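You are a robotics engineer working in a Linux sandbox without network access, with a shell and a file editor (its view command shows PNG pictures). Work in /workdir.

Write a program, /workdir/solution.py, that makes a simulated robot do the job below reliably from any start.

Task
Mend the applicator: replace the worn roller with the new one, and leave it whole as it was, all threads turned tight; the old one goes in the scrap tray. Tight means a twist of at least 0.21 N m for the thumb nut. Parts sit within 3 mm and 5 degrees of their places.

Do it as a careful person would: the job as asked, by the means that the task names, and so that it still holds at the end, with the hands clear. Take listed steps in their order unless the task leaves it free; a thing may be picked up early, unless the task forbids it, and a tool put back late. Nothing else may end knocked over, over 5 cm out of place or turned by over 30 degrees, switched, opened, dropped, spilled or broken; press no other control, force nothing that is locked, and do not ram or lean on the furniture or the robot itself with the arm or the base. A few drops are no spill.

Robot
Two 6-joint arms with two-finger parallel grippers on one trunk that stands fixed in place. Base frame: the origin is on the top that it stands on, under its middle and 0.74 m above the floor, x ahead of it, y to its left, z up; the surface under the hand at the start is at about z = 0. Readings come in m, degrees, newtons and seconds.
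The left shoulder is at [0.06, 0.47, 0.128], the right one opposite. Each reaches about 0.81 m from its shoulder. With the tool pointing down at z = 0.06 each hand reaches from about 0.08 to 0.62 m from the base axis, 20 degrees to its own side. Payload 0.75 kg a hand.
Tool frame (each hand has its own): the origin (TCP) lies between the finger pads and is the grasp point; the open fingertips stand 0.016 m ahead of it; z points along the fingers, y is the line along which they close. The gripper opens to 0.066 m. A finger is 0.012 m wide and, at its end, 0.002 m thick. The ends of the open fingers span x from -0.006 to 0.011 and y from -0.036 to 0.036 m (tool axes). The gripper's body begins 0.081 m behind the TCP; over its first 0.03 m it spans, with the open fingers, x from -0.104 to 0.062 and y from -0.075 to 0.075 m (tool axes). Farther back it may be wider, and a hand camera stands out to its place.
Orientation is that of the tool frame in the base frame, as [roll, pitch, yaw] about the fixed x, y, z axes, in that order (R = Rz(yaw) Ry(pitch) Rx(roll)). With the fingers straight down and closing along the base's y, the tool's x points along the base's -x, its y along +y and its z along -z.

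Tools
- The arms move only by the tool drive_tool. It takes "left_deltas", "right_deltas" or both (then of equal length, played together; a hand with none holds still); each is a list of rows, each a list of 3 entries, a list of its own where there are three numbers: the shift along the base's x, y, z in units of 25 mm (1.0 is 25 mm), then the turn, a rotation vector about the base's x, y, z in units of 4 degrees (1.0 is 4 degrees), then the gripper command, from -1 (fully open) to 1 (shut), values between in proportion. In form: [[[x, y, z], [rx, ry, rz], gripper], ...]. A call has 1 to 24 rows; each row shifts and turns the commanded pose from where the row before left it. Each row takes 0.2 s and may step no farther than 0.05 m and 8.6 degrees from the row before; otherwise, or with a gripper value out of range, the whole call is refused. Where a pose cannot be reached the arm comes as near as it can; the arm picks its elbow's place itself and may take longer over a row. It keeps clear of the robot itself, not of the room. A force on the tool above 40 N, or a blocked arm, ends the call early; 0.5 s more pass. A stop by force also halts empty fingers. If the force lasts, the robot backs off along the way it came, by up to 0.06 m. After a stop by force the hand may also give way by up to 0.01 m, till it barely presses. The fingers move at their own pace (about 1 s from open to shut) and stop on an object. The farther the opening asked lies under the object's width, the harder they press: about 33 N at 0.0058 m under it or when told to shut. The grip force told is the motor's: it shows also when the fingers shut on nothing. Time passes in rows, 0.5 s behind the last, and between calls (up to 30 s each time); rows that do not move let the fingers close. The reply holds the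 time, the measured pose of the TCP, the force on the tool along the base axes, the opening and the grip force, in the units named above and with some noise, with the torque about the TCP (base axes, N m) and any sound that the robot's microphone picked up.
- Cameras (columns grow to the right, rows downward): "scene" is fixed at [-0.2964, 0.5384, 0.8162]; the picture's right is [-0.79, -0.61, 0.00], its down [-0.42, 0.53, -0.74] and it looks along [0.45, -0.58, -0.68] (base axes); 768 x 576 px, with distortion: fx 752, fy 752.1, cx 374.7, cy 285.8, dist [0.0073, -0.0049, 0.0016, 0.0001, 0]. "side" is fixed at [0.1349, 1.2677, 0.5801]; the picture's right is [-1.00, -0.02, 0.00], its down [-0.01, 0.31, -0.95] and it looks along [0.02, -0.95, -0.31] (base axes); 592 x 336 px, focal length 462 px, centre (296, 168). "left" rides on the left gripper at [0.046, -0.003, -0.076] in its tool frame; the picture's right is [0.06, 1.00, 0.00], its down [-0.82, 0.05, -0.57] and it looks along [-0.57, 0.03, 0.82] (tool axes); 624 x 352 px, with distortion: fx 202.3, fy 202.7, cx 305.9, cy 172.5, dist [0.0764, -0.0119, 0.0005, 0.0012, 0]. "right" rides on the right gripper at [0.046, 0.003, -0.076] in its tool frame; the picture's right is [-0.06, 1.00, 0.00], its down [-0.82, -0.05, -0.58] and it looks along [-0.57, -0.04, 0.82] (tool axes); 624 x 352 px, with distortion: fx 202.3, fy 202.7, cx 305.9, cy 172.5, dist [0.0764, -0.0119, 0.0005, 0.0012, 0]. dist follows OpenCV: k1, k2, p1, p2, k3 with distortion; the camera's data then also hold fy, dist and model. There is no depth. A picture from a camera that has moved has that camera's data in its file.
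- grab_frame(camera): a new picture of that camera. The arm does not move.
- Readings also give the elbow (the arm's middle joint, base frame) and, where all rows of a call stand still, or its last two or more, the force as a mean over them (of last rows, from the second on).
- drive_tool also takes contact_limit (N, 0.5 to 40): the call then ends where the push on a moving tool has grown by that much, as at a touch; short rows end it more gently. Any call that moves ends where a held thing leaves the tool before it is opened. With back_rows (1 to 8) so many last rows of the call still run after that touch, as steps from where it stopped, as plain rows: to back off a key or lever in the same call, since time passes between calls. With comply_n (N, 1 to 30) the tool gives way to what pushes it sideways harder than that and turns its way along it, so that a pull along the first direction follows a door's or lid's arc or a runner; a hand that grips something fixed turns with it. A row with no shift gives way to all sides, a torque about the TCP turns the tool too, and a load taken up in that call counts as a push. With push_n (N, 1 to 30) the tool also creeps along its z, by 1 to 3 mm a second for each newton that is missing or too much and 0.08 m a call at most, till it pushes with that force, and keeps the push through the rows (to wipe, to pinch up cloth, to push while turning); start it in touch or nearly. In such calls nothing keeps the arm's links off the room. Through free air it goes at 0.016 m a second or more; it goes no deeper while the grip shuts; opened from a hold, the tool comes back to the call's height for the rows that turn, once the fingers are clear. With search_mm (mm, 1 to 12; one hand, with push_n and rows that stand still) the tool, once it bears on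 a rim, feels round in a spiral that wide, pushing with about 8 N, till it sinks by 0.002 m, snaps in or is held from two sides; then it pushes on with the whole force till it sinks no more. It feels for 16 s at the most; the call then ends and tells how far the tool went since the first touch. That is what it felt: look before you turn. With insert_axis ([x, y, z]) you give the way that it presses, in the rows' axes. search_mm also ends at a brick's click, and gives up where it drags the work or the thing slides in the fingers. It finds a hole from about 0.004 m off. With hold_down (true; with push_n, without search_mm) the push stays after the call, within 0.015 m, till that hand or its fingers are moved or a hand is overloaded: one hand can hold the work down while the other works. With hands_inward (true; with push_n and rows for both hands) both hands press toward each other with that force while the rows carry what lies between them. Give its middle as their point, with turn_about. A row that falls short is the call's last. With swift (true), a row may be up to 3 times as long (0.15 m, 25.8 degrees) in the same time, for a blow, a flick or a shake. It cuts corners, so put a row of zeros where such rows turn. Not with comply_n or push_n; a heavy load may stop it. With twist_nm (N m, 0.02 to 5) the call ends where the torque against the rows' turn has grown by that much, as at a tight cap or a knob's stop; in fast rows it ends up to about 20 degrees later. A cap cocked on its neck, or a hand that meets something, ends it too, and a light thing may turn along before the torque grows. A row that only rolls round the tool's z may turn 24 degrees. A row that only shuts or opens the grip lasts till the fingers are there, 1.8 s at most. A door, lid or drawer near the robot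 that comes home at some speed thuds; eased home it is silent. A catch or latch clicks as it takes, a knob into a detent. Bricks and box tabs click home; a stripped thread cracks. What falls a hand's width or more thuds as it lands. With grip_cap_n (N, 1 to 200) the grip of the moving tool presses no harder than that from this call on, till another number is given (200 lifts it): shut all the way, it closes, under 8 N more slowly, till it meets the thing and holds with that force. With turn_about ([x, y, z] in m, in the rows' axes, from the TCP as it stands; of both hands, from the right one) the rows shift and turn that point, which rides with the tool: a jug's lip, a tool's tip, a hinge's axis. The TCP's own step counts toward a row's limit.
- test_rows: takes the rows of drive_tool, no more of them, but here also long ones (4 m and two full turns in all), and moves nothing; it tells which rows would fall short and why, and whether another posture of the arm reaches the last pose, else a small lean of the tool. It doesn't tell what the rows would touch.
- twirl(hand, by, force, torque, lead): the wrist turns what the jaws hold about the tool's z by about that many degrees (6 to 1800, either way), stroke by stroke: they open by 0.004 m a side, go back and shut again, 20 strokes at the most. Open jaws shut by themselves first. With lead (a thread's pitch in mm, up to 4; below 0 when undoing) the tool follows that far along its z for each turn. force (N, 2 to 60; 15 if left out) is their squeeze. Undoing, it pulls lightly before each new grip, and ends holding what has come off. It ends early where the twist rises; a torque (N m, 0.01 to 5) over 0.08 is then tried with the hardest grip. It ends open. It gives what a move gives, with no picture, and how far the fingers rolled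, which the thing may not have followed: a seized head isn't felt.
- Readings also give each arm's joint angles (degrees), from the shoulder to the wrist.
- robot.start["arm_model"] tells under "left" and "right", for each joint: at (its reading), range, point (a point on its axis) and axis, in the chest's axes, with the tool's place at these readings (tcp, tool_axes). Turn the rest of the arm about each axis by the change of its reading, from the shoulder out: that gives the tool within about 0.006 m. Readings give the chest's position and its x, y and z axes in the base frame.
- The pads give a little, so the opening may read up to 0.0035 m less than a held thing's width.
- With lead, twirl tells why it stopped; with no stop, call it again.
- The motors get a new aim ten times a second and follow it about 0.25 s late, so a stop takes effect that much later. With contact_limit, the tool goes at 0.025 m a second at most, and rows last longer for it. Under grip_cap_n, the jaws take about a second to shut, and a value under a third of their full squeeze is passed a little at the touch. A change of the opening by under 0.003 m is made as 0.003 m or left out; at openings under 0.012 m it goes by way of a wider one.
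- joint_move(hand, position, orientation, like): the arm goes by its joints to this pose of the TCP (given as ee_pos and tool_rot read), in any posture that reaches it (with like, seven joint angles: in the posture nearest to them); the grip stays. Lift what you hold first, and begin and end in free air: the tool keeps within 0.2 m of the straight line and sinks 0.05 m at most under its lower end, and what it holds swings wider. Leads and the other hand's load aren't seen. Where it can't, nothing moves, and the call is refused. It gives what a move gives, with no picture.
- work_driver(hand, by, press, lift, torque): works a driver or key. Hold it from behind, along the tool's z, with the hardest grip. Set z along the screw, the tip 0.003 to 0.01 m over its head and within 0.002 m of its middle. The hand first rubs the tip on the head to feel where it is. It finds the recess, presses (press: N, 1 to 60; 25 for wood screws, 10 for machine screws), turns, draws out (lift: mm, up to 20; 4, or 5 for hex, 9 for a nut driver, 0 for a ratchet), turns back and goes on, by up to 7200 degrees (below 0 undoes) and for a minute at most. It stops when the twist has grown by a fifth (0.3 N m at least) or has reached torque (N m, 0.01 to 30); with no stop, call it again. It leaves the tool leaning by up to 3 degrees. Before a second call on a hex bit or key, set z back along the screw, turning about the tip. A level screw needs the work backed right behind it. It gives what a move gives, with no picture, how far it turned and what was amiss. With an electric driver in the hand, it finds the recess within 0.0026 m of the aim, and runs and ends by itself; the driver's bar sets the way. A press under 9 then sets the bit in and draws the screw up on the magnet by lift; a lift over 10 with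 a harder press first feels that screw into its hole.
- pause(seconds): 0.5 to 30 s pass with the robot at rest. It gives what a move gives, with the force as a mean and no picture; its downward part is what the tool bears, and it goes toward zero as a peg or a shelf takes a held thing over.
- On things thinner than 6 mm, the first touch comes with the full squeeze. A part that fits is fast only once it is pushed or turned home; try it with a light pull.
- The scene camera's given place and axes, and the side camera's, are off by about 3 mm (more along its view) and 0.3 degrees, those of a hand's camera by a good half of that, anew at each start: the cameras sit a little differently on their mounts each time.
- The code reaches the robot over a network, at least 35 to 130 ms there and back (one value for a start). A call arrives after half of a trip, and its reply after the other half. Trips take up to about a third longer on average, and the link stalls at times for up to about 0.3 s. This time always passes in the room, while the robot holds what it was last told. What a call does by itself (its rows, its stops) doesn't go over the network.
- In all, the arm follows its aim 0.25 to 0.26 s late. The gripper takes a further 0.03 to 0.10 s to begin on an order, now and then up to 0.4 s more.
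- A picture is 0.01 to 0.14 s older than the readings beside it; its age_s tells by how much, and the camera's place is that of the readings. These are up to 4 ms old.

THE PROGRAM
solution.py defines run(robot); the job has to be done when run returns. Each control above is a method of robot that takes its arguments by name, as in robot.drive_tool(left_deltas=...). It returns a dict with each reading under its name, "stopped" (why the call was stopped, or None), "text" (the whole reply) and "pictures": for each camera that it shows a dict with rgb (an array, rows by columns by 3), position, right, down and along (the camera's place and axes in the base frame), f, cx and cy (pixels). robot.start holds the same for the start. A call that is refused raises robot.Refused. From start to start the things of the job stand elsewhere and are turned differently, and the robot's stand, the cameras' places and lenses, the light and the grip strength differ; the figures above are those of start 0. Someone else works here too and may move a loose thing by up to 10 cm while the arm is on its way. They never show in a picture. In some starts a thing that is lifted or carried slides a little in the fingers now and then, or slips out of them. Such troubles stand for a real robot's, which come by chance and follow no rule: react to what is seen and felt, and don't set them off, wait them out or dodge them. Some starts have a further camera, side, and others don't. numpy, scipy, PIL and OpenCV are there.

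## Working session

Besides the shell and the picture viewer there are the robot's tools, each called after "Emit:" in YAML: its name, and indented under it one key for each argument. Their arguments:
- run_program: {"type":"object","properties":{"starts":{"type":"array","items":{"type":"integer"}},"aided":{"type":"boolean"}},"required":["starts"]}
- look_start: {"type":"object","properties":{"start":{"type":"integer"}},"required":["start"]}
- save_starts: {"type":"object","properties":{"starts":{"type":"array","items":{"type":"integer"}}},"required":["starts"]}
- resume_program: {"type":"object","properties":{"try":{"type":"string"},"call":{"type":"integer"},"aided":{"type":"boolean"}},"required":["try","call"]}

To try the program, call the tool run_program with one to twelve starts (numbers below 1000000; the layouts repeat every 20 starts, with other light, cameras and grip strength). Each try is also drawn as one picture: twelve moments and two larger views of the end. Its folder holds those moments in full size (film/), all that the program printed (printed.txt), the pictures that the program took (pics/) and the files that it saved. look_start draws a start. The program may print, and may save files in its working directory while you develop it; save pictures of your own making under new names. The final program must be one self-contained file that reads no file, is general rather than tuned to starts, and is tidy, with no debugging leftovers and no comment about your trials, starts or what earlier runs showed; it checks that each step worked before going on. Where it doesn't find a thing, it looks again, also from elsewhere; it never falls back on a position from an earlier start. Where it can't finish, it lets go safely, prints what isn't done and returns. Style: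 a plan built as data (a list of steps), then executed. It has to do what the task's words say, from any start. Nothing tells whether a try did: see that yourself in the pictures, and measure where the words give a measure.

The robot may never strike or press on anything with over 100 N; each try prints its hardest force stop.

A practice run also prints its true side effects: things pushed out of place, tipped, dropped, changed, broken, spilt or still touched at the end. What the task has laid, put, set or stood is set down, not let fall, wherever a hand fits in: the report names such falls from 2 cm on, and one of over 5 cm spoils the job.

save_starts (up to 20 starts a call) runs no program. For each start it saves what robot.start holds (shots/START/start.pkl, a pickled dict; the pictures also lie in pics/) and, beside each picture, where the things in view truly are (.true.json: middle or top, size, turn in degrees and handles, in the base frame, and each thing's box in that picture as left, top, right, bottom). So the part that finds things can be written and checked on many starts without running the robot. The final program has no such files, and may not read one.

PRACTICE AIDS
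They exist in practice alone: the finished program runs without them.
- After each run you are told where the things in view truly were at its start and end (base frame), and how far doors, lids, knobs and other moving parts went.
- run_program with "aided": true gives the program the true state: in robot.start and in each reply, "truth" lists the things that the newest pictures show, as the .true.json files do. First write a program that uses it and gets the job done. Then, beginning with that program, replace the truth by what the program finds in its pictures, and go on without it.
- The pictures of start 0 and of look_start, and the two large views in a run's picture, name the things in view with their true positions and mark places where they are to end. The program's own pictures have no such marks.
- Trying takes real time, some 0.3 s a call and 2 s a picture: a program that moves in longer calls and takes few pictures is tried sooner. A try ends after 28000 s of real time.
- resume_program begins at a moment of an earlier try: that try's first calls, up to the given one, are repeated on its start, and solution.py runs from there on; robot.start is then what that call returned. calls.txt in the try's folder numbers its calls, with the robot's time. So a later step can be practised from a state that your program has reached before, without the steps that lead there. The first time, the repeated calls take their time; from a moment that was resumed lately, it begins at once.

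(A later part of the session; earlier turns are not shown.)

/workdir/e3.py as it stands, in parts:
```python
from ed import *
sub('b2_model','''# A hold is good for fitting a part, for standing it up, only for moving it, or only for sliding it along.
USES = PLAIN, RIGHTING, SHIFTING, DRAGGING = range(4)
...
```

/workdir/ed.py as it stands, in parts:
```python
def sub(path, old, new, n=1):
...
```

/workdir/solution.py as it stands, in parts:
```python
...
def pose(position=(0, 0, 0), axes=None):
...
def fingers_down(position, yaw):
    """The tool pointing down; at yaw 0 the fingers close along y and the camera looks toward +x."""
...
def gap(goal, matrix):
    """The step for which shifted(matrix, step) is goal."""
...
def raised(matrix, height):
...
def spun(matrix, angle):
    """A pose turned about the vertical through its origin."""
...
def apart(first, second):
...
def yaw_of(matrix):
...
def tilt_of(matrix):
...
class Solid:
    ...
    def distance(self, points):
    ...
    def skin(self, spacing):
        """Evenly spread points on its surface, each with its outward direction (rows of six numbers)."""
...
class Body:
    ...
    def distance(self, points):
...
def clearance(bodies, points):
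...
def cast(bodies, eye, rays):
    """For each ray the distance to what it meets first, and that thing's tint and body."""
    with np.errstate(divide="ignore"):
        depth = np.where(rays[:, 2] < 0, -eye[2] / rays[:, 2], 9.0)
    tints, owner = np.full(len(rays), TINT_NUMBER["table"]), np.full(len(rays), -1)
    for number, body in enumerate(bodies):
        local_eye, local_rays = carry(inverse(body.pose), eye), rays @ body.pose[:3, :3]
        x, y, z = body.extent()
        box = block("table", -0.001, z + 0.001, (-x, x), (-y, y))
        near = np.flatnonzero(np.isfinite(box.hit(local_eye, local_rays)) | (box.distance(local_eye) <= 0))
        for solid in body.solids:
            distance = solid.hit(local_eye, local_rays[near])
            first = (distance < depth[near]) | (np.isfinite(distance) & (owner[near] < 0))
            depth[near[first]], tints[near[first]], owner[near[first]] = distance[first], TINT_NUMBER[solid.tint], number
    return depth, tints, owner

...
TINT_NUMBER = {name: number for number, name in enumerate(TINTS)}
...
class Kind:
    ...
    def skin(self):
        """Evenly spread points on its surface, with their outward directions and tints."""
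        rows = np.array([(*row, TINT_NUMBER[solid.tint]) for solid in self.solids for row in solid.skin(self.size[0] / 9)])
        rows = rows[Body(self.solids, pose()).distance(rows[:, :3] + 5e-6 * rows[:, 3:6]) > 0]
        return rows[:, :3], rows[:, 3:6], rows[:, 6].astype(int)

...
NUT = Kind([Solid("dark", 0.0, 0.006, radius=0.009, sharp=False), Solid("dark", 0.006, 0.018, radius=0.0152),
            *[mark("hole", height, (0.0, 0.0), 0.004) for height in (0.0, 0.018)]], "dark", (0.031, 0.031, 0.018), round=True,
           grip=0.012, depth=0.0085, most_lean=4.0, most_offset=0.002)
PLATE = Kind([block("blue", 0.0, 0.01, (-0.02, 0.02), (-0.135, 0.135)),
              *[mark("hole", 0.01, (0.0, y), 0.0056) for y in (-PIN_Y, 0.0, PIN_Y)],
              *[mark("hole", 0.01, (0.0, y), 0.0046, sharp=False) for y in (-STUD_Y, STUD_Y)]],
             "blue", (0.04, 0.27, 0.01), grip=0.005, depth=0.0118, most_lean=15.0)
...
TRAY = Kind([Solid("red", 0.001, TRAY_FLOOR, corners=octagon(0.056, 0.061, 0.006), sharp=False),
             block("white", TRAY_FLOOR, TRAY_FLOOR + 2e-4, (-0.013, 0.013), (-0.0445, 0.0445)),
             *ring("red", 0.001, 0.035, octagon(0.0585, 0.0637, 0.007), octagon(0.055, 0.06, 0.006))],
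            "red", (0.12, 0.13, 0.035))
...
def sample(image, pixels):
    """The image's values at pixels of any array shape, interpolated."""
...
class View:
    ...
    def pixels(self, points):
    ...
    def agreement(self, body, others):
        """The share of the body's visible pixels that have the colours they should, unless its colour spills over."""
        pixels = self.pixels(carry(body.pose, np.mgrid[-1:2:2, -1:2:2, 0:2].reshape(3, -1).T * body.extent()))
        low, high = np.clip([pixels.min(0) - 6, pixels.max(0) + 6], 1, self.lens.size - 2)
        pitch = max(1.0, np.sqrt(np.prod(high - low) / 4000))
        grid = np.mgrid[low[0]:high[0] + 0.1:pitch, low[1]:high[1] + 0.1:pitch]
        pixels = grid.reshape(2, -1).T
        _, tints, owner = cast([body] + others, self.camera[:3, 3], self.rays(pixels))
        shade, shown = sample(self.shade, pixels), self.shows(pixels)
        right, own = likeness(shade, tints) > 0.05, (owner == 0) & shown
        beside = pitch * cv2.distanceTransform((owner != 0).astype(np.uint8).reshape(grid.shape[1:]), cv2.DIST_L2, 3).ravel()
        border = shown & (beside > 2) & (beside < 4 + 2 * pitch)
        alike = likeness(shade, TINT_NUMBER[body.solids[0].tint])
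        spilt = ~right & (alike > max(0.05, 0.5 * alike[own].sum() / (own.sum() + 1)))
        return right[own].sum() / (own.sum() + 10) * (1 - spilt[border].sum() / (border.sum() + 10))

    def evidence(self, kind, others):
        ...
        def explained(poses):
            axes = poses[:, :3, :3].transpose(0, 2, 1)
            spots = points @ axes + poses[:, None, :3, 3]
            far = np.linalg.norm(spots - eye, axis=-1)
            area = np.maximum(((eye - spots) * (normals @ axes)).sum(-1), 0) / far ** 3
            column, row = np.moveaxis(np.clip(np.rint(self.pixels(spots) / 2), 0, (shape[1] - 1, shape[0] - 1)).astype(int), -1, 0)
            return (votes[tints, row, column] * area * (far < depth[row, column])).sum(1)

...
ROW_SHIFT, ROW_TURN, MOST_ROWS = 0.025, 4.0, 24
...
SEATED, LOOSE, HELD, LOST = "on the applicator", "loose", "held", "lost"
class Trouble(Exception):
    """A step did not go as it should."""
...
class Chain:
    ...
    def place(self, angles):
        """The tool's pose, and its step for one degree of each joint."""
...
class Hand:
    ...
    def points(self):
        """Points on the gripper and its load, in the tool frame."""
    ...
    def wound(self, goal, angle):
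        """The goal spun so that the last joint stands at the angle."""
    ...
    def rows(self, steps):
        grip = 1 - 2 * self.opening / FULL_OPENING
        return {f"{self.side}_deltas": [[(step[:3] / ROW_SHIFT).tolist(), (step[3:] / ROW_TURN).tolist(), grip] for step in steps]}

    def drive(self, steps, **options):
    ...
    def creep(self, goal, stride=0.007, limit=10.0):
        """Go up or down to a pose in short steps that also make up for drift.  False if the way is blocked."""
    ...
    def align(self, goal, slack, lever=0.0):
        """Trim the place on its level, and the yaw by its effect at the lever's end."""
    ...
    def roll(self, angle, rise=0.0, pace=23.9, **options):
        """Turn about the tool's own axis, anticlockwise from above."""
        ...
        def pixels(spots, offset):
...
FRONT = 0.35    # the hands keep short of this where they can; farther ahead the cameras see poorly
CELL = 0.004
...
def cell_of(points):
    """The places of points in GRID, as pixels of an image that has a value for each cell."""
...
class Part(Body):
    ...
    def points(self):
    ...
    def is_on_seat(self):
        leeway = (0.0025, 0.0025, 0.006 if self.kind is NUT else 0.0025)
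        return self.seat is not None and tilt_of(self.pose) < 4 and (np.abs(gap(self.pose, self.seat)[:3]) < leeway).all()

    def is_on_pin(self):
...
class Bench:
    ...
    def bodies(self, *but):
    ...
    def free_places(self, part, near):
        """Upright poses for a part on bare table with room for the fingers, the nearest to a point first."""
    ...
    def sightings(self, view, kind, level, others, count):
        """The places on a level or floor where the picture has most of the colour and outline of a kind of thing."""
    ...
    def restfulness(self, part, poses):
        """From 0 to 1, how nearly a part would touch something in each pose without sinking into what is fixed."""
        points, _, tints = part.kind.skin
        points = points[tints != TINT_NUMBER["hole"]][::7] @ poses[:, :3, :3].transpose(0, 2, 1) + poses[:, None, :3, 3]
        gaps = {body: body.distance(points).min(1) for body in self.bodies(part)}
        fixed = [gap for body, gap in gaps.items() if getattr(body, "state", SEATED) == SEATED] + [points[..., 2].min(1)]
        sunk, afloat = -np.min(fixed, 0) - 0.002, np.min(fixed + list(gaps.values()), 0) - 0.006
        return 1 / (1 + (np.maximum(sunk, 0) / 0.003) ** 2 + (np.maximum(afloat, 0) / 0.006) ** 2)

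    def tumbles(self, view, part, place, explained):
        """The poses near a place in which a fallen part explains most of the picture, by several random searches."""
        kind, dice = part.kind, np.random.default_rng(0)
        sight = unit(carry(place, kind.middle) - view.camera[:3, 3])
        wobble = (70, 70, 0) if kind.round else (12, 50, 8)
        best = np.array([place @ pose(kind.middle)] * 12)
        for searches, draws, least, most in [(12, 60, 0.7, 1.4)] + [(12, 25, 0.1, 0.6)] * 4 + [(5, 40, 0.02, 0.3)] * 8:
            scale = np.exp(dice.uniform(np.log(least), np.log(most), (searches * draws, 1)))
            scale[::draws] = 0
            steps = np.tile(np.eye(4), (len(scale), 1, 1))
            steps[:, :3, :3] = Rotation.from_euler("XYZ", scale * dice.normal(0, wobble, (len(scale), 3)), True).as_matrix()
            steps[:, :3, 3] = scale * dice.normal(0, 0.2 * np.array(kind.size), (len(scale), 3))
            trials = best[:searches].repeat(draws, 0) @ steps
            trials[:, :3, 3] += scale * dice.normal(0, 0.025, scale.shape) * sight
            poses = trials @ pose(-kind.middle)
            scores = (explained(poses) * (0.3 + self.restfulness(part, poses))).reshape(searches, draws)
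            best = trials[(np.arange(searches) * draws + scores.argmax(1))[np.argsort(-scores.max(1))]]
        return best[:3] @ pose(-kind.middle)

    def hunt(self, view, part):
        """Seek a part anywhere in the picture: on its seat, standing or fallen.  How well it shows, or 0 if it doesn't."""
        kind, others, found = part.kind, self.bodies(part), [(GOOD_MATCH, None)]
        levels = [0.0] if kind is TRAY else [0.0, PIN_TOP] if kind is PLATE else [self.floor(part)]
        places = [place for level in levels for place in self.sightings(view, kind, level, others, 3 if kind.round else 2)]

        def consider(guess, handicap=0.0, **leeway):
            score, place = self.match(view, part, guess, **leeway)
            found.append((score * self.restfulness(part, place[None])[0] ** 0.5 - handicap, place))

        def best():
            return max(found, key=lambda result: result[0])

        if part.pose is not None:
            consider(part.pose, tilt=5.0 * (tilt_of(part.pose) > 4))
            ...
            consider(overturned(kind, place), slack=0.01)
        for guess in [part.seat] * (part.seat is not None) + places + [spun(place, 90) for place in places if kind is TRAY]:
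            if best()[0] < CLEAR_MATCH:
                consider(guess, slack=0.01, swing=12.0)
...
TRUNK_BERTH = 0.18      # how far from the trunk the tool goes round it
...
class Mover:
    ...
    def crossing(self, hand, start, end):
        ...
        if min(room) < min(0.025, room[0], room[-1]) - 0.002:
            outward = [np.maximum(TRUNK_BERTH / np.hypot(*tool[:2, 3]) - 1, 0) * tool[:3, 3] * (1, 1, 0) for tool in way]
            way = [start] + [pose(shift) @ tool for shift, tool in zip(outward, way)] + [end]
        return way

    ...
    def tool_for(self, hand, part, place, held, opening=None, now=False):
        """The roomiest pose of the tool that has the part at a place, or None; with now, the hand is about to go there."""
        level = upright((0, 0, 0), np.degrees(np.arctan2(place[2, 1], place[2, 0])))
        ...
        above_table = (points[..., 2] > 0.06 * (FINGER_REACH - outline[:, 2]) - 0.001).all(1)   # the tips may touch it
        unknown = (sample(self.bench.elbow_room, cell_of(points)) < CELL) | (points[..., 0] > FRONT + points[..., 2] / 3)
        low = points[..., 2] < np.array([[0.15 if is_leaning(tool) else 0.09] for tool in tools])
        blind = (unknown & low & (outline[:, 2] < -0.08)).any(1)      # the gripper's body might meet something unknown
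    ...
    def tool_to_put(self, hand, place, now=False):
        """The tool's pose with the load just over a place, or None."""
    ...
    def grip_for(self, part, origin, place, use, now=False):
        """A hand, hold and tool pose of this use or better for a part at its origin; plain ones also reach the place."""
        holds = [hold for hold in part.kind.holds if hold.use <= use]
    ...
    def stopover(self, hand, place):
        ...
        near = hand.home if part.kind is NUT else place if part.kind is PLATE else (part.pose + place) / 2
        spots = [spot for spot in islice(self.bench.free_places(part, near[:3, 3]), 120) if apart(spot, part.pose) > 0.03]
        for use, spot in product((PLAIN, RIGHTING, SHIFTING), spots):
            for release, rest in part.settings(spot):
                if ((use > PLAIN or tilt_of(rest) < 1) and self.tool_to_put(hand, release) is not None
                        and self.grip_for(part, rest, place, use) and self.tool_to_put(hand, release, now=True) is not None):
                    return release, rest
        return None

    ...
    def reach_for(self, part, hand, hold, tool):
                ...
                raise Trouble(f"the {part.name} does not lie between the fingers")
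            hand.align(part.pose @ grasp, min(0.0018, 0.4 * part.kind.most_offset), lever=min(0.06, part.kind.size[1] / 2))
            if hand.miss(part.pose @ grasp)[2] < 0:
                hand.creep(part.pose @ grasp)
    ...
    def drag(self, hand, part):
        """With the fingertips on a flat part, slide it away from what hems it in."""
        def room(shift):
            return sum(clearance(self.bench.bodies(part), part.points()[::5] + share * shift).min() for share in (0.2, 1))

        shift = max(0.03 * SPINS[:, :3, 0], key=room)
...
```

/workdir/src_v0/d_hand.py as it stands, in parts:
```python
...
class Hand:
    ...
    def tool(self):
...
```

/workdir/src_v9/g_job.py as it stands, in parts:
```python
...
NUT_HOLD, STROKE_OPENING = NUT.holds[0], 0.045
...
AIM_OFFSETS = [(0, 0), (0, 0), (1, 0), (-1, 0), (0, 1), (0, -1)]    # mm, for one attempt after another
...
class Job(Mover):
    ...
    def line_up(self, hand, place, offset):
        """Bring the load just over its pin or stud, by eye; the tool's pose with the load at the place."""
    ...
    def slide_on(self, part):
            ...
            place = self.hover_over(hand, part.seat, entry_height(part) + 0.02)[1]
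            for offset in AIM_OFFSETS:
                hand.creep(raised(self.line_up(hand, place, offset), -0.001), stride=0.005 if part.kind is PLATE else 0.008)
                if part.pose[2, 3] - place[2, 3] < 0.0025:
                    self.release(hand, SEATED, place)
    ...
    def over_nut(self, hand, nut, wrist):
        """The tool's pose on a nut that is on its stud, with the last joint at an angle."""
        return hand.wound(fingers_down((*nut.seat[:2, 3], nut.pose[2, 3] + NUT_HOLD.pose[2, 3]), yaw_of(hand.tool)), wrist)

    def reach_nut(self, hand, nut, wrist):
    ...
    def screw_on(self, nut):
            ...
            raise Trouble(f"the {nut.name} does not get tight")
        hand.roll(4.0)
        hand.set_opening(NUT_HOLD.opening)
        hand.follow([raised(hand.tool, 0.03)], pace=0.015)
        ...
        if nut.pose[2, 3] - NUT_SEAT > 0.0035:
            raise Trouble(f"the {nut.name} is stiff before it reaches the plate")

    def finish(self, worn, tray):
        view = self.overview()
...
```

```bash
cd /workdir && cat > e5.py <<'E'
from ed import *
sub('b2_model','''        rows = np.array([(*row, TINT_NUMBER[solid.tint]) for solid in self.solids for row in solid.skin(self.size[0] / 9)])
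''','''        spacing = self.size[0] / 9
        rows = np.array([(*row, TINT_NUMBER[solid.tint]) for solid in self.solids for row in solid.skin(spacing)])
''')
sub('b2_model','''for height in (0.0, 0.018)]], "dark", (0.031, 0.031, 0.018), round=True,
           grip=''','''for height in (0.0, 0.018)]],
           "dark", (0.031, 0.031, 0.018), round=True, grip=''')
sub('b_geom','''            depth[near[first]], tints[near[first]], owner[near[first]] = distance[first], TINT_NUMBER[solid.tint], number
''','''            hits = near[first]
            depth[hits], tints[hits], owner[hits] = distance[first], TINT_NUMBER[solid.tint], number
''')
sub('c_view','''        beside = pitch * cv2.distanceTransform((owner != 0).astype(np.uint8).reshape(grid.shape[1:]), cv2.DIST_L2, 3).ravel()
''','''        outside = (owner != 0).astype(np.uint8).reshape(grid.shape[1:])
        beside = pitch * cv2.distanceTransform(outside, cv2.DIST_L2, 3).ravel()
''')
sub('c_view','''            column, row = np.moveaxis(np.clip(np.rint(self.pixels(spots) / 2), 0, (shape[1] - 1, shape[0] - 1)).astype(int), -1, 0)
''','''            cells = np.clip(np.rint(self.pixels(spots) / 2), 0, (shape[1] - 1, shape[0] - 1))
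            column, row = np.moveaxis(cells.astype(int), -1, 0)
''')
sub('d_hand','''        return {f"{self.side}_deltas": [[(step[:3] / ROW_SHIFT).tolist(), (step[3:] / ROW_TURN).tolist(), grip] for step in steps]}
''','''        rows = [[(step[:3] / ROW_SHIFT).tolist(), (step[3:] / ROW_TURN).tolist(), grip] for step in steps]
        return {f"{self.side}_deltas": rows}
''')
sub('e_bench','''        leeway = (0.0025, 0.0025, 0.006 if self.kind is NUT else 0.0025)
        return self.seat is not None and tilt_of(self.pose) < 4 and (np.abs(gap(self.pose, self.seat)[:3]) < leeway).all()
''','''        if self.seat is None:
            return False
        leeway = (0.0025, 0.0025, 0.006 if self.kind is NUT else 0.0025)
        return tilt_of(self.pose) < 4 and (np.abs(gap(self.pose, self.seat)[:3]) < leeway).all()
''')
sub('e_bench','''        fixed = [gap for body, gap in gaps.items() if getattr(body, "state", SEATED) == SEATED] + [points[..., 2].min(1)]
''','''        fixed = [points[..., 2].min(1)] + [gaps[body] for body in gaps if getattr(body, "state", SEATED) == SEATED]
''')
sub('e_bench','''            steps[:, :3, :3] = Rotation.from_euler("XYZ", scale * dice.normal(0, wobble, (len(scale), 3)), True).as_matrix()
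''','''            angles = scale * dice.normal(0, wobble, (len(scale), 3))
            steps[:, :3, :3] = Rotation.from_euler("XYZ", angles, degrees=True).as_matrix()
''')
sub('e_bench','''"""Seek a part anywhere in the picture: on its seat, standing or fallen.  How well it shows, or 0 if it doesn't."""''',
 '''"""Seek a part anywhere in the picture: seated, standing or fallen.  How well it shows, or 0 if it doesn't."""''')
sub('e_bench','''        places = [place for level in levels for place in self.sightings(view, kind, level, others, 3 if kind.round else 2)]
''','''        count = 3 if kind.round else 2
        places = [place for level in levels for place in self.sightings(view, kind, level, others, count)]
''')
sub('e_bench','''        for guess in [part.seat] * (part.seat is not None) + places + [spun(place, 90) for place in places if kind is TRAY]:
''','''        crosswise = [spun(place, 90) for place in places if kind is TRAY]
        for guess in [part.seat] * (part.seat is not None) + places + crosswise:
''')
sub('f_moves','''            outward = [np.maximum(TRUNK_BERTH / np.hypot(*tool[:2, 3]) - 1, 0) * tool[:3, 3] * (1, 1, 0) for tool in way]
''','''            outward = [max(TRUNK_BERTH / np.hypot(*tool[:2, 3]) - 1, 0) * tool[:3, 3] * (1, 1, 0) for tool in way]
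''')
sub('f_moves','''"""The roomiest pose of the tool that has the part at a place, or None; with now, the hand is about to go there."""''',
 '''"""The roomiest tool pose that has the part at a place, or None; with now, the hand is about to go there."""''')
sub('f_moves','''        unknown = (sample(self.bench.elbow_room, cell_of(points)) < CELL) | (points[..., 0] > FRONT + points[..., 2] / 3)
''','''        unknown = sample(self.bench.elbow_room, cell_of(points)) < CELL
        unknown |= points[..., 0] > FRONT + points[..., 2] / 3
''')
sub('f_moves','''"""A hand, hold and tool pose of this use or better for a part at its origin; plain ones also reach the place."""''',
 '''"""A hand, hold and tool pose of this use or better for a part at its origin; plain ones reach the place."""''')
sub('f_moves','''        spots = [spot for spot in islice(self.bench.free_places(part, near[:3, 3]), 120) if apart(spot, part.pose) > 0.03]
''','''        spots = islice(self.bench.free_places(part, near[:3, 3]), 120)
        spots = [spot for spot in spots if apart(spot, part.pose) > 0.03]
''')
sub('f_moves','''                        and self.grip_for(part, rest, place, use) and self.tool_to_put(hand, release, now=True) is not None):
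''','''                        and self.grip_for(part, rest, place, use)
                        and self.tool_to_put(hand, release, now=True) is not None):
''')
sub('f_moves','''            hand.align(part.pose @ grasp, min(0.0018, 0.4 * part.kind.most_offset), lever=min(0.06, part.kind.size[1] / 2))
''','''            slack, lever = min(0.0018, 0.4 * part.kind.most_offset), min(0.06, part.kind.size[1] / 2)
            hand.align(part.pose @ grasp, slack, lever)
''')
sub('f_moves','''        def room(shift):
            return sum(clearance(self.bench.bodies(part), part.points()[::5] + share * shift).min() for share in (0.2, 1))
''','''        others, points = self.bench.bodies(part), part.points()[::5]

        def room(shift):
            return sum(clearance(others, points + share * shift).min() for share in (0.2, 1))
''')
sub('g_job','''            for offset in AIM_OFFSETS:
                hand.creep(raised(self.line_up(hand, place, offset), -0.001), stride=0.005 if part.kind is PLATE else 0.008)
''','''            stride = 0.005 if part.kind is PLATE else 0.008
            for offset in AIM_OFFSETS:
                hand.creep(raised(self.line_up(hand, place, offset), -0.001), stride)
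''')
sub('g_job','''        return hand.wound(fingers_down((*nut.seat[:2, 3], nut.pose[2, 3] + NUT_HOLD.pose[2, 3]), yaw_of(hand.tool)), wrist)
''','''        point = (*nut.seat[:2, 3], nut.pose[2, 3] + NUT_HOLD.pose[2, 3])
        return hand.wound(fingers_down(point, yaw_of(hand.tool)), wrist)
''')
sub('g_job','''        hand.roll(4.0)
''','''        twist = hand.twist
        hand.roll(4.0)
''')
sub('g_job','''            raise Trouble(f"the {nut.name} is stiff before it reaches the plate")
''','''            raise Trouble(f"the {nut.name} is stiff before it reaches the plate")
        print(f"The {nut.name} is down on the plate and tightened to {twist:.2f} N m.")
''')
E
PYTHONPATH=. python3 e5.py && python3 build.py && python3 build.py solution.py && awk 'length>120' solution.py | wc -l; sed -i 's/hand.creep(raised(self.line_up(hand, place, offset), -0.001), stride)/hand.creep(raised(self.line_up(hand, place, offset), -0.001), stride=stride)/' src/g_job.py; python3 build.py; python3 build.py solution.py
(timeout 570 python3 fake.py 15 > /tmp/o0.txt 2>&1 &) ; timeout 570 python3 fdrop.py 4 cdj > /tmp/o8.txt 2>&1; sleep 20; cat /tmp/o0.txt | tail -5; cat /tmp/o8.txt
```

```text
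0
!! FAKE touch fixed right [130. -35. 123.] -12
!! FAKE touch fixed right [130. -35. 111.] -15
!! FAKE touch fixed right [130. -35. 111.] -10
[450 586] The second nut is down on the plate and tightened to 0.46 N m.
[452 590] DONE cpu 135
[184 254] DONE cpu 58
c side plate True 217 335 t 121 cpu 56 ['the side plate was hemmed in', 'the side plate was hemmed in', 'the side plate was hemmed in']
!! FAKE joint trouble [ 86. -14. 116.  -1.  80. 175.] [  91.  -14.  116.   -8.   80. -179.]
!! FAKE joint trouble [  94.  -13.  119.   -8.   76. -175.] [ 89. -13. 119.  -1.  76. 178.]
d side plate True 335 394 t 72 cpu 34 []
j first nut True 394 505 t 115 cpu 46 []
```

```bash
cd /workdir && cp -r src src_v10 && cp solution.py sol_023.py && python3 -c "import ast;ast.parse(open('solution.py').read())" && head -12 solution.py
```

```text
"""Replace the worn roller of a tape applicator.

The arms' own readings are off by millimetres and degrees, so every hand
position that matters is measured in the hand camera, by fitting solid models
of the applicator and its parts to the picture.  All lengths are in metres.
"""
from contextlib import suppress
from dataclasses import dataclass, field
from functools import cached_property
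from itertools import islice, product

import cv2
```

Emit:
run_program:
  starts: [152,153,154,155,156,157,158,159,160,161,162,163]

```text
start 152: the program ran to its end; ended at 720 s after 552 calls; force stops 0; side effects: none; picture: runs/023_start152/film.png
truly, at the start (base frame, m): side plate middle [0.18, -0.15, 0.083], turned -90.0 degrees; roller middle [0.18, -0.09, 0.047], turned -90.0 degrees; brass guide middle [0.18, -0.15, 0.047], turned -90.0 degrees; roller middle [0.286, 0.1, 0.028], turned -118.0 degrees; thumb nut middle [0.18, -0.035, 0.097], turned -90.0 degrees; thumb nut middle [0.18, -0.265, 0.097], turned -90.0 degrees; worn roller middle [0.18, -0.21, 0.047], turned -90.0 degrees; scrap tray top [0.2, 0.215, 0.004], turned -90.0 degrees; leaflet middle [0.489, -0.177, 0.133], turned -76.0 degrees; scrap tray middle [0.2, 0.215, 0.018], turned -90.0 degrees
truly, at the end (base frame, m): side plate middle [0.18, -0.15, 0.083], turned -90.0 degrees; roller middle [0.18, -0.09, 0.047], turned -90.0 degrees; brass guide middle [0.18, -0.15, 0.047], turned -90.0 degrees; roller middle [0.18, -0.21, 0.047], turned -149.0 degrees; thumb nut middle [0.18, -0.035, 0.097], turned -54.0 degrees; thumb nut middle [0.18, -0.265, 0.097], turned -113.0 degrees; worn roller middle [0.199, 0.215, 0.032], turned -62.0 degrees; scrap tray top [0.2, 0.215, 0.004], turned -90.0 degrees; scrap tray middle [0.2, 0.215, 0.018], turned -90.0 degrees; leaflet middle [0.489, -0.177, 0.133], turned -76.0 degrees; taped stock carton middle [0.53, 0.36, 0.05], turned -92.0 degrees; taped stock carton middle [0.53, -0.66, 0.065], turned -88.0 degrees
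The first nut is down on the plate and tightened to 0.51 N m.
The second nut is down on the plate and tightened to 0.47 N m.
The applicator is mended, and the worn roller is in the scrap tray.

start 153: the program ran to its end; ended at 773 s after 586 calls; force stops 0; side effects: none; picture: runs/023_start153/film.png
truly, at the start (base frame, m): side plate middle [0.18, -0.15, 0.083], turned -90.0 degrees; roller middle [0.18, -0.09, 0.047], turned -90.0 degrees; brass guide middle [0.18, -0.15, 0.047], turned -90.0 degrees; roller middle [0.104, 0.036, 0.028], turned -18.0 degrees; thumb nut middle [0.18, -0.035, 0.097], turned -90.0 degrees; thumb nut middle [0.18, -0.265, 0.097], turned -90.0 degrees; worn roller middle [0.18, -0.21, 0.047], turned -90.0 degrees; scrap tray top [0.159, 0.152, 0.004], turned -94.0 degrees; taped stock carton middle [0.53, 0.36, 0.05], turned -92.0 degrees; leaflet middle [0.521, -0.162, 0.133], turned -84.0 degrees; taped stock carton middle [0.53, -0.66, 0.065], turned -88.0 degrees
truly, at the end (base frame, m): side plate middle [0.179, -0.15, 0.083], turned -90.0 degrees; roller middle [0.18, -0.09, 0.047], turned -90.0 degrees; brass guide middle [0.18, -0.15, 0.047], turned -90.0 degrees; roller middle [0.18, -0.211, 0.047], turned 18.0 degrees; thumb nut middle [0.18, -0.035, 0.097], turned 11.0 degrees; thumb nut middle [0.18, -0.265, 0.097], turned 112.0 degrees; worn roller middle [0.159, 0.152, 0.032], turned 159.0 degrees; scrap tray top [0.159, 0.152, 0.004], turned -94.0 degrees; scrap tray middle [0.159, 0.152, 0.018], turned -94.0 degrees; taped stock carton middle [0.53, 0.36, 0.05], turned -92.0 degrees; leaflet middle [0.521, -0.162, 0.133], turned -84.0 degrees
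Trouble in the step to screw the first thumb nut on tight: the first nut is not where it was
The first nut is down on the plate and tightened to 0.71 N m.
Trouble in the step to screw the second thumb nut on tight: the second nut has shifted in the fingers
The second nut is down on the plate and tightened to 0.67 N m.
The applicator is mended, and the worn roller is in the scrap tray.

start 154: the program ran to its end; ended at 650 s after 507 calls; force stops 0; side effects: none; picture: runs/023_start154/film.png
truly, at the start (base frame, m): side plate middle [0.18, -0.15, 0.083], turned -90.0 degrees; roller middle [0.18, -0.09, 0.047], turned -90.0 degrees; brass guide middle [0.18, -0.15, 0.047], turned -90.0 degrees; roller middle [0.104, -0.183, 0.028], turned -30.0 degrees; thumb nut middle [0.18, -0.035, 0.097], turned -90.0 degrees; thumb nut middle [0.18, -0.265, 0.097], turned -90.0 degrees; worn roller middle [0.18, -0.21, 0.047], turned -90.0 degrees; scrap tray top [0.166, 0.163, 0.004], turned -90.0 degrees; taped stock carton middle [0.53, 0.36, 0.05], turned -92.0 degrees; leaflet middle [0.479, -0.094, 0.133], turned -83.0 degrees
truly, at the end (base frame, m): side plate middle [0.18, -0.15, 0.083], turned -90.0 degrees; roller middle [0.18, -0.09, 0.047], turned -90.0 degrees; brass guide middle [0.18, -0.15, 0.047], turned -90.0 degrees; roller middle [0.18, -0.209, 0.047], turned -21.0 degrees; thumb nut middle [0.18, -0.035, 0.097], turned 64.0 degrees; thumb nut middle [0.18, -0.265, 0.097], turned 54.0 degrees; worn roller middle [0.165, 0.163, 0.032], turned -166.0 degrees; scrap tray top [0.166, 0.162, 0.004], turned -90.0 degrees; scrap tray middle [0.166, 0.162, 0.018], turned -90.0 degrees; taped stock carton middle [0.53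, 0.36, 0.05], turned -92.0 degrees; leaflet middle [0.479, -0.094, 0.133], turned -83.0 degrees
The first nut is down on the plate and tightened to 0.50 N m.
The second nut is down on the plate and tightened to 0.46 N m.
The applicator is mended, and the worn roller is in the scrap tray.

start 155: the program ran to its end; ended at 808 s after 650 calls; force stops 0; side effects: none; picture: runs/023_start155/film.png
truly, at the start (base frame, m): side plate middle [0.13, -0.15, 0.083], turned -90.0 degrees; roller middle [0.13, -0.09, 0.047], turned -90.0 degrees; brass guide middle [0.13, -0.15, 0.047], turned -90.0 degrees; roller middle [0.067, 0.078, 0.028], turned -110.0 degrees; thumb nut middle [0.13, -0.035, 0.097], turned -90.0 degrees; thumb nut middle [0.13, -0.265, 0.097], turned -90.0 degrees; worn roller middle [0.13, -0.21, 0.047], turned -90.0 degrees; scrap tray top [0.15, 0.215, 0.004], turned -90.0 degrees; taped stock carton middle [0.48, 0.36, 0.05], turned -92.0 degrees; leaflet middle [0.448, -0.144, 0.133], turned -76.0 degrees; taped stock carton middle [0.48, -0.66, 0.065], turned -88.0 degrees; scrap tray middle [0.15, 0.215, 0.018], turned -90.0 degrees
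truly, at the end (base frame, m): side plate middle [0.13, -0.15, 0.083], turned -90.0 degrees; roller middle [0.13, -0.09, 0.047], turned -90.0 degrees; brass guide middle [0.13, -0.15, 0.047], turned -90.0 degrees; roller middle [0.13, -0.21, 0.047], turned -103.0 degrees; thumb nut middle [0.13, -0.035, 0.097], turned 58.0 degrees; thumb nut middle [0.13, -0.265, 0.097], turned 30.0 degrees; worn roller middle [0.149, 0.212, 0.032], turned -76.0 degrees; scrap tray top [0.151, 0.214, 0.004], turned -90.0 degrees; scrap tray middle [0.151, 0.214, 0.018], turned -90.0 degrees; taped stock carton middle [0.48, 0.36, 0.05], turned -92.0 degrees; leaflet middle [0.448, -0.144, 0.133], turned -76.0 degrees; taped stock carton middle [0.48, -0.66, 0.065], turned -88.0 degrees
Trouble in the step to screw the first thumb nut on tight: the first nut has shifted in the fingers
The first nut is down on the plate and tightened to 0.62 N m.
Trouble in the step to screw the second thumb nut on tight: the second nut has shifted in the fingers
The second nut is down on the plate and tightened to 0.45 N m.
The applicator is mended, and the worn roller is in the scrap tray.

start 156: the program ran to its end; ended at 804 s after 591 calls; force stops 0; side effects: none; picture: runs/023_start156/film.png
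truly, at the start (base frame, m): side plate middle [0.18, -0.15, 0.083], turned -90.0 degrees; roller middle [0.18, -0.09, 0.047], turned -90.0 degrees; brass guide middle [0.18, -0.15, 0.047], turned -90.0 degrees; roller middle [0.074, -0.242, 0.028], turned 127.0 degrees; thumb nut middle [0.18, -0.035, 0.097], turned -90.0 degrees; thumb nut middle [0.18, -0.265, 0.097], turned -90.0 degrees; worn roller middle [0.18, -0.21, 0.047], turned -90.0 degrees; scrap tray top [0.212, 0.127, 0.004], turned 88.0 degrees; taped stock carton middle [0.53, 0.36, 0.05], turned -92.0 degrees; leaflet middle [0.495, -0.137, 0.133], turned -81.0 degrees; taped stock carton middle [0.53, -0.66, 0.065], turned -88.0 degrees
truly, at the end (base frame, m): side plate middle [0.181, -0.149, 0.083], turned -90.0 degrees; roller middle [0.18, -0.09, 0.047], turned -90.0 degrees; brass guide middle [0.18, -0.15, 0.047], turned -90.0 degrees; roller middle [0.18, -0.21, 0.047], turned 102.0 degrees; thumb nut middle [0.18, -0.035, 0.097], turned 65.0 degrees; thumb nut middle [0.18, -0.265, 0.097], turned -36.0 degrees; worn roller middle [0.212, 0.126, 0.032], turned 158.0 degrees; scrap tray top [0.212, 0.126, 0.004], turned 88.0 degrees; scrap tray middle [0.212, 0.126, 0.018], turned 88.0 degrees; taped stock carton middle [0.53, 0.36, 0.05], turned -92.0 degrees; leaflet middle [0.495, -0.137, 0.133], turned -81.0 degrees
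The first nut is down on the plate and tightened to 0.60 N m.
Trouble in the step to screw the second thumb nut on tight: the second nut has shifted in the fingers
The second nut is down on the plate and tightened to 0.53 N m.
The applicator is mended, and the worn roller is in the scrap tray.

start 157: the program ran to its end; ended at 753 s after 593 calls; force stops 0; side effects: none; picture: runs/023_start157/film.png
truly, at the start (base frame, m): side plate middle [0.18, -0.15, 0.083], turned -90.0 degrees; roller middle [0.18, -0.09, 0.047], turned -90.0 degrees; brass guide middle [0.18, -0.15, 0.047], turned -90.0 degrees; roller middle [0.233, 0.087, 0.028], turned 25.0 degrees; thumb nut middle [0.18, -0.035, 0.097], turned -90.0 degrees; thumb nut middle [0.18, -0.265, 0.097], turned -90.0 degrees; worn roller middle [0.18, -0.21, 0.047], turned -90.0 degrees; scrap tray top [0.2, 0.215, 0.004], turned -90.0 degrees; leaflet middle [0.479, -0.043, 0.133], turned -71.0 degrees; scrap tray middle [0.2, 0.215, 0.018], turned -90.0 degrees
truly, at the end (base frame, m): side plate middle [0.179, -0.15, 0.083], turned -90.0 degrees; roller middle [0.18, -0.09, 0.047], turned -90.0 degrees; brass guide middle [0.18, -0.15, 0.047], turned -90.0 degrees; roller middle [0.179, -0.21, 0.047], turned 147.0 degrees; thumb nut middle [0.18, -0.035, 0.097], turned -147.0 degrees; thumb nut middle [0.18, -0.265, 0.097], turned -125.0 degrees; worn roller middle [0.201, 0.215, 0.032], turned -107.0 degrees; scrap tray top [0.2, 0.215, 0.004], turned -90.0 degrees; scrap tray middle [0.2, 0.215, 0.018], turned -90.0 degrees; taped stock carton middle [0.53, 0.36, 0.05], turned -92.0 degrees; leaflet middle [0.479, -0.043, 0.133], turned -71.0 degrees
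Trouble in the step to screw the first thumb nut on tight: the first nut has shifted in the fingers
The first nut is down on the plate and tightened to 0.46 N m.
The second nut is down on the plate and tightened to 0.49 N m.
The applicator is mended, and the worn roller is in the scrap tray.

start 158: the program ran to its end; ended at 770 s after 580 calls; force stops 0; side effects: none; picture: runs/023_start158/film.png
truly, at the start (base frame, m): side plate middle [0.18, -0.15, 0.083], turned -90.0 degrees; roller middle [0.18, -0.09, 0.047], turned -90.0 degrees; brass guide middle [0.18, -0.15, 0.047], turned -90.0 degrees; roller middle [0.096, 0.034, 0.028], turned 115.0 degrees; thumb nut middle [0.18, -0.035, 0.097], turned -90.0 degrees; thumb nut middle [0.18, -0.265, 0.097], turned -90.0 degrees; worn roller middle [0.18, -0.21, 0.047], turned -90.0 degrees; scrap tray top [0.193, 0.153, 0.004], turned 96.0 degrees; taped stock carton middle [0.53, 0.36, 0.05], turned -92.0 degrees; leaflet middle [0.542, -0.071, 0.133], turned -98.0 degrees; taped stock carton middle [0.53, -0.66, 0.065], turned -88.0 degrees; scrap tray middle [0.193, 0.153, 0.018], turned 96.0 degrees
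truly, at the end (base frame, m): side plate middle [0.18, -0.15, 0.083], turned -90.0 degrees; roller middle [0.18, -0.09, 0.047], turned -90.0 degrees; brass guide middle [0.18, -0.15, 0.047], turned -90.0 degrees; roller middle [0.18, -0.21, 0.047], turned 115.0 degrees; thumb nut middle [0.18, -0.035, 0.097], turned 60.0 degrees; thumb nut middle [0.18, -0.265, 0.097], turned 60.0 degrees; worn roller middle [0.194, 0.15, 0.032], turned -97.0 degrees; scrap tray top [0.193, 0.152, 0.004], turned 96.0 degrees; scrap tray middle [0.193, 0.152, 0.018], turned 96.0 degrees; taped stock carton middle [0.53, 0.36, 0.05], turned -92.0 degrees; leaflet middle [0.542, -0.071, 0.133], turned -98.0 degrees
Trouble in the step to slide the new roller onto the free pin: the new roller is not where it was
The first nut is down on the plate and tightened to 0.49 N m.
The second nut is down on the plate and tightened to 0.50 N m.
The applicator is mended, and the worn roller is in the scrap tray.

start 159: the program ran to its end; ended at 740 s after 580 calls; force stops 0; side effects: none; picture: runs/023_start159/film.png
truly, at the start (base frame, m): side plate middle [0.18, -0.15, 0.083], turned -90.0 degrees; roller middle [0.18, -0.09, 0.047], turned -90.0 degrees; brass guide middle [0.18, -0.15, 0.047], turned -90.0 degrees; roller middle [0.158, 0.103, 0.028], turned 145.0 degrees; thumb nut middle [0.18, -0.035, 0.097], turned -90.0 degrees; thumb nut middle [0.18, -0.265, 0.097], turned -90.0 degrees; worn roller middle [0.18, -0.21, 0.047], turned -90.0 degrees; scrap tray top [0.2, 0.215, 0.004], turned -90.0 degrees; leaflet middle [0.532, -0.189, 0.133], turned -88.0 degrees; scrap tray middle [0.2, 0.215, 0.018], turned -90.0 degrees; taped stock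 carton middle [0.53, 0.36, 0.05], turned -92.0 degrees
truly, at the end (base frame, m): side plate middle [0.18, -0.15, 0.083], turned -90.0 degrees; roller middle [0.18, -0.09, 0.047], turned -90.0 degrees; brass guide middle [0.18, -0.15, 0.047], turned -90.0 degrees; roller middle [0.18, -0.21, 0.047], turned -71.0 degrees; thumb nut middle [0.18, -0.035, 0.097], turned 75.0 degrees; thumb nut middle [0.18, -0.265, 0.097], turned -79.0 degrees; worn roller middle [0.202, 0.214, 0.032], turned -164.0 degrees; scrap tray top [0.201, 0.214, 0.004], turned -90.0 degrees; scrap tray middle [0.201, 0.214, 0.018], turned -90.0 degrees; taped stock carton middle [0.53, 0.36, 0.05], turned -92.0 degrees; leaflet middle [0.532, -0.189, 0.133], turned -88.0 degrees
Trouble in the step to put the side plate back: the side plate slipped out of the fingers
The first nut is down on the plate and tightened to 0.53 N m.
The second nut is down on the plate and tightened to 0.56 N m.
The applicator is mended, and the worn roller is in the scrap tray.

start 160: the program ran to its end; ended at 804 s after 582 calls; force stops 0; side effects: none; picture: runs/023_start160/film.png
truly, at the start (base frame, m): side plate middle [0.18, -0.15, 0.083], turned -90.0 degrees; roller middle [0.18, -0.09, 0.047], turned -90.0 degrees; brass guide middle [0.18, -0.15, 0.047], turned -90.0 degrees; roller middle [0.332, 0.112, 0.028], turned 179.0 degrees; thumb nut middle [0.18, -0.035, 0.097], turned -90.0 degrees; thumb nut middle [0.18, -0.265, 0.097], turned -90.0 degrees; worn roller middle [0.18, -0.21, 0.047], turned -90.0 degrees; scrap tray top [0.2, 0.215, 0.004], turned -90.0 degrees; leaflet middle [0.507, -0.101, 0.133], turned -82.0 degrees; scrap tray middle [0.2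, 0.215, 0.018], turned -90.0 degrees; taped stock carton middle [0.53, -0.66, 0.065], turned -88.0 degrees
truly, at the end (base frame, m): side plate middle [0.181, -0.149, 0.083], turned -90.0 degrees; roller middle [0.18, -0.09, 0.047], turned -90.0 degrees; brass guide middle [0.18, -0.15, 0.047], turned -90.0 degrees; roller middle [0.18, -0.21, 0.047], turned -76.0 degrees; thumb nut middle [0.18, -0.035, 0.097], turned 12.0 degrees; thumb nut middle [0.18, -0.265, 0.097], turned 96.0 degrees; worn roller middle [0.2, 0.215, 0.032], turned -42.0 degrees; scrap tray top [0.2, 0.215, 0.004], turned -90.0 degrees; scrap tray middle [0.2, 0.215, 0.018], turned -90.0 degrees; taped stock carton middle [0.53, 0.36, 0.05], turned -92.0 degrees; leaflet middle [0.507, -0.101, 0.133], turned -82.0 degrees; taped stock carton middle [0.53, -0.66, 0.065], turned -88.0 degrees
The first nut is down on the plate and tightened to 0.52 N m.
Trouble in the step to screw the second thumb nut on tight: the second nut is not where it was
The second nut is down on the plate and tightened to 0.55 N m.
The applicator is mended, and the worn roller is in the scrap tray.

start 161: the program ran to its end; ended at 705 s after 569 calls; force stops 0; side effects: none; picture: runs/023_start161/film.png
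truly, at the start (base frame, m): side plate middle [0.18, -0.15, 0.083], turned -90.0 degrees; roller middle [0.18, -0.09, 0.047], turned -90.0 degrees; brass guide middle [0.18, -0.15, 0.047], turned -90.0 degrees; roller middle [0.069, -0.233, 0.028], turned 70.0 degrees; thumb nut middle [0.18, -0.035, 0.097], turned -90.0 degrees; thumb nut middle [0.18, -0.265, 0.097], turned -90.0 degrees; worn roller middle [0.18, -0.21, 0.047], turned -90.0 degrees; scrap tray top [0.24, 0.128, 0.004], turned 109.0 degrees; leaflet middle [0.482, -0.044, 0.133], turned -96.0 degrees; scrap tray middle [0.24, 0.128, 0.018], turned 109.0 degrees; taped stock carton middle [0.53, -0.66, 0.065], turned -88.0 degrees
truly, at the end (base frame, m): side plate middle [0.179, -0.15, 0.083], turned -90.0 degrees; roller middle [0.18, -0.09, 0.047], turned -90.0 degrees; brass guide middle [0.18, -0.15, 0.047], turned -90.0 degrees; roller middle [0.18, -0.21, 0.047], turned 44.0 degrees; thumb nut middle [0.18, -0.035, 0.097], turned 30.0 degrees; thumb nut middle [0.18, -0.265, 0.097], turned 61.0 degrees; worn roller middle [0.241, 0.128, 0.032], turned -142.0 degrees; scrap tray top [0.24, 0.127, 0.004], turned 109.0 degrees; scrap tray middle [0.24, 0.127, 0.018], turned 109.0 degrees; taped stock carton middle [0.53, 0.36, 0.05], turned -92.0 degrees; leaflet middle [0.482, -0.044, 0.133], turned -96.0 degrees; taped stock carton middle [0.53, -0.66, 0.065], turned -88.0 degrees
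The first nut is down on the plate and tightened to 0.58 N m.
The second nut is down on the plate and tightened to 0.59 N m.
The applicator is mended, and the worn roller is in the scrap tray.

start 162: the program ran to its end; ended at 743 s after 577 calls; force stops 0; side effects: none; picture: runs/023_start162/film.png
truly, at the start (base frame, m): side plate middle [0.18, -0.15, 0.083], turned -90.0 degrees; roller middle [0.18, -0.09, 0.047], turned -90.0 degrees; brass guide middle [0.18, -0.15, 0.047], turned -90.0 degrees; roller middle [0.247, 0.054, 0.028], turned 32.0 degrees; thumb nut middle [0.18, -0.035, 0.097], turned -90.0 degrees; thumb nut middle [0.18, -0.265, 0.097], turned -90.0 degrees; worn roller middle [0.18, -0.21, 0.047], turned -90.0 degrees; scrap tray top [0.2, 0.215, 0.004], turned -90.0 degrees; leaflet middle [0.496, -0.083, 0.133], turned -95.0 degrees; scrap tray middle [0.2, 0.215, 0.018], turned -90.0 degrees; taped stock carton middle [0.53, -0.66, 0.065], turned -88.0 degrees
truly, at the end (base frame, m): side plate middle [0.18, -0.149, 0.083], turned -90.0 degrees; roller middle [0.18, -0.09, 0.047], turned -90.0 degrees; brass guide middle [0.18, -0.15, 0.047], turned -90.0 degrees; roller middle [0.18, -0.209, 0.047], turned 22.0 degrees; thumb nut middle [0.18, -0.035, 0.097], turned -120.0 degrees; thumb nut middle [0.18, -0.265, 0.097], turned 37.0 degrees; worn roller middle [0.2, 0.214, 0.032], turned 22.0 degrees; scrap tray top [0.2, 0.215, 0.004], turned -90.0 degrees; scrap tray middle [0.2, 0.215, 0.018], turned -90.0 degrees; taped stock carton middle [0.53, 0.36, 0.05], turned -92.0 degrees; leaflet middle [0.496, -0.083, 0.133], turned -95.0 degrees; taped stock carton middle [0.53, -0.66, 0.065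], turned -88.0 degrees
The first nut is down on the plate and tightened to 0.45 N m.
Trouble in the step to screw the second thumb nut on tight: the second nut has shifted in the fingers
The second nut is down on the plate and tightened to 0.55 N m.
The applicator is mended, and the worn roller is in the scrap tray.

start 163: the program ran to its end; ended at 659 s after 512 calls; force stops 0; side effects: none; picture: runs/023_start163/film.png
truly, at the start (base frame, m): side plate middle [0.18, -0.15, 0.083], turned -90.0 degrees; roller middle [0.18, -0.09, 0.047], turned -90.0 degrees; brass guide middle [0.18, -0.15, 0.047], turned -90.0 degrees; roller middle [0.072, -0.067, 0.028], turned -106.0 degrees; thumb nut middle [0.18, -0.035, 0.097], turned -90.0 degrees; thumb nut middle [0.18, -0.265, 0.097], turned -90.0 degrees; worn roller middle [0.18, -0.21, 0.047], turned -90.0 degrees; scrap tray top [0.193, 0.175, 0.004], turned 100.0 degrees; leaflet middle [0.542, -0.207, 0.133], turned -86.0 degrees; scrap tray middle [0.193, 0.175, 0.018], turned 100.0 degrees; taped stock carton middle [0.53, -0.66, 0.065], turned -88.0 degrees
truly, at the end (base frame, m): side plate middle [0.179, -0.15, 0.083], turned -90.0 degrees; roller middle [0.18, -0.09, 0.047], turned -90.0 degrees; brass guide middle [0.18, -0.15, 0.047], turned -90.0 degrees; roller middle [0.18, -0.21, 0.047], turned -15.0 degrees; thumb nut middle [0.18, -0.035, 0.097], turned 44.0 degrees; thumb nut middle [0.18, -0.265, 0.097], turned 2.0 degrees; worn roller middle [0.192, 0.175, 0.032], turned 172.0 degrees; scrap tray top [0.193, 0.175, 0.004], turned 100.0 degrees; scrap tray middle [0.193, 0.175, 0.018], turned 100.0 degrees; taped stock carton middle [0.53,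 0.36, 0.05], turned -92.0 degrees; leaflet middle [0.542, -0.207, 0.133], turned -86.0 degrees; taped stock carton middle [0.53, -0.66, 0.065], turned -88.0 degrees
The first nut is down on the plate and tightened to 0.49 N m.
The second nut is down on the plate and tightened to 0.52 N m.
The applicator is mended, and the worn roller is in the scrap tray.
```

```bash
cd /workdir && python3 mont.py view/end023.png 4 0.62 $(for d in runs/023_*; do ls $d/film/11_*; done) && python3 -c "
from PIL import Image; print(Image.open('view/end023.png').size)"
```

```text
(1588, 744)
```

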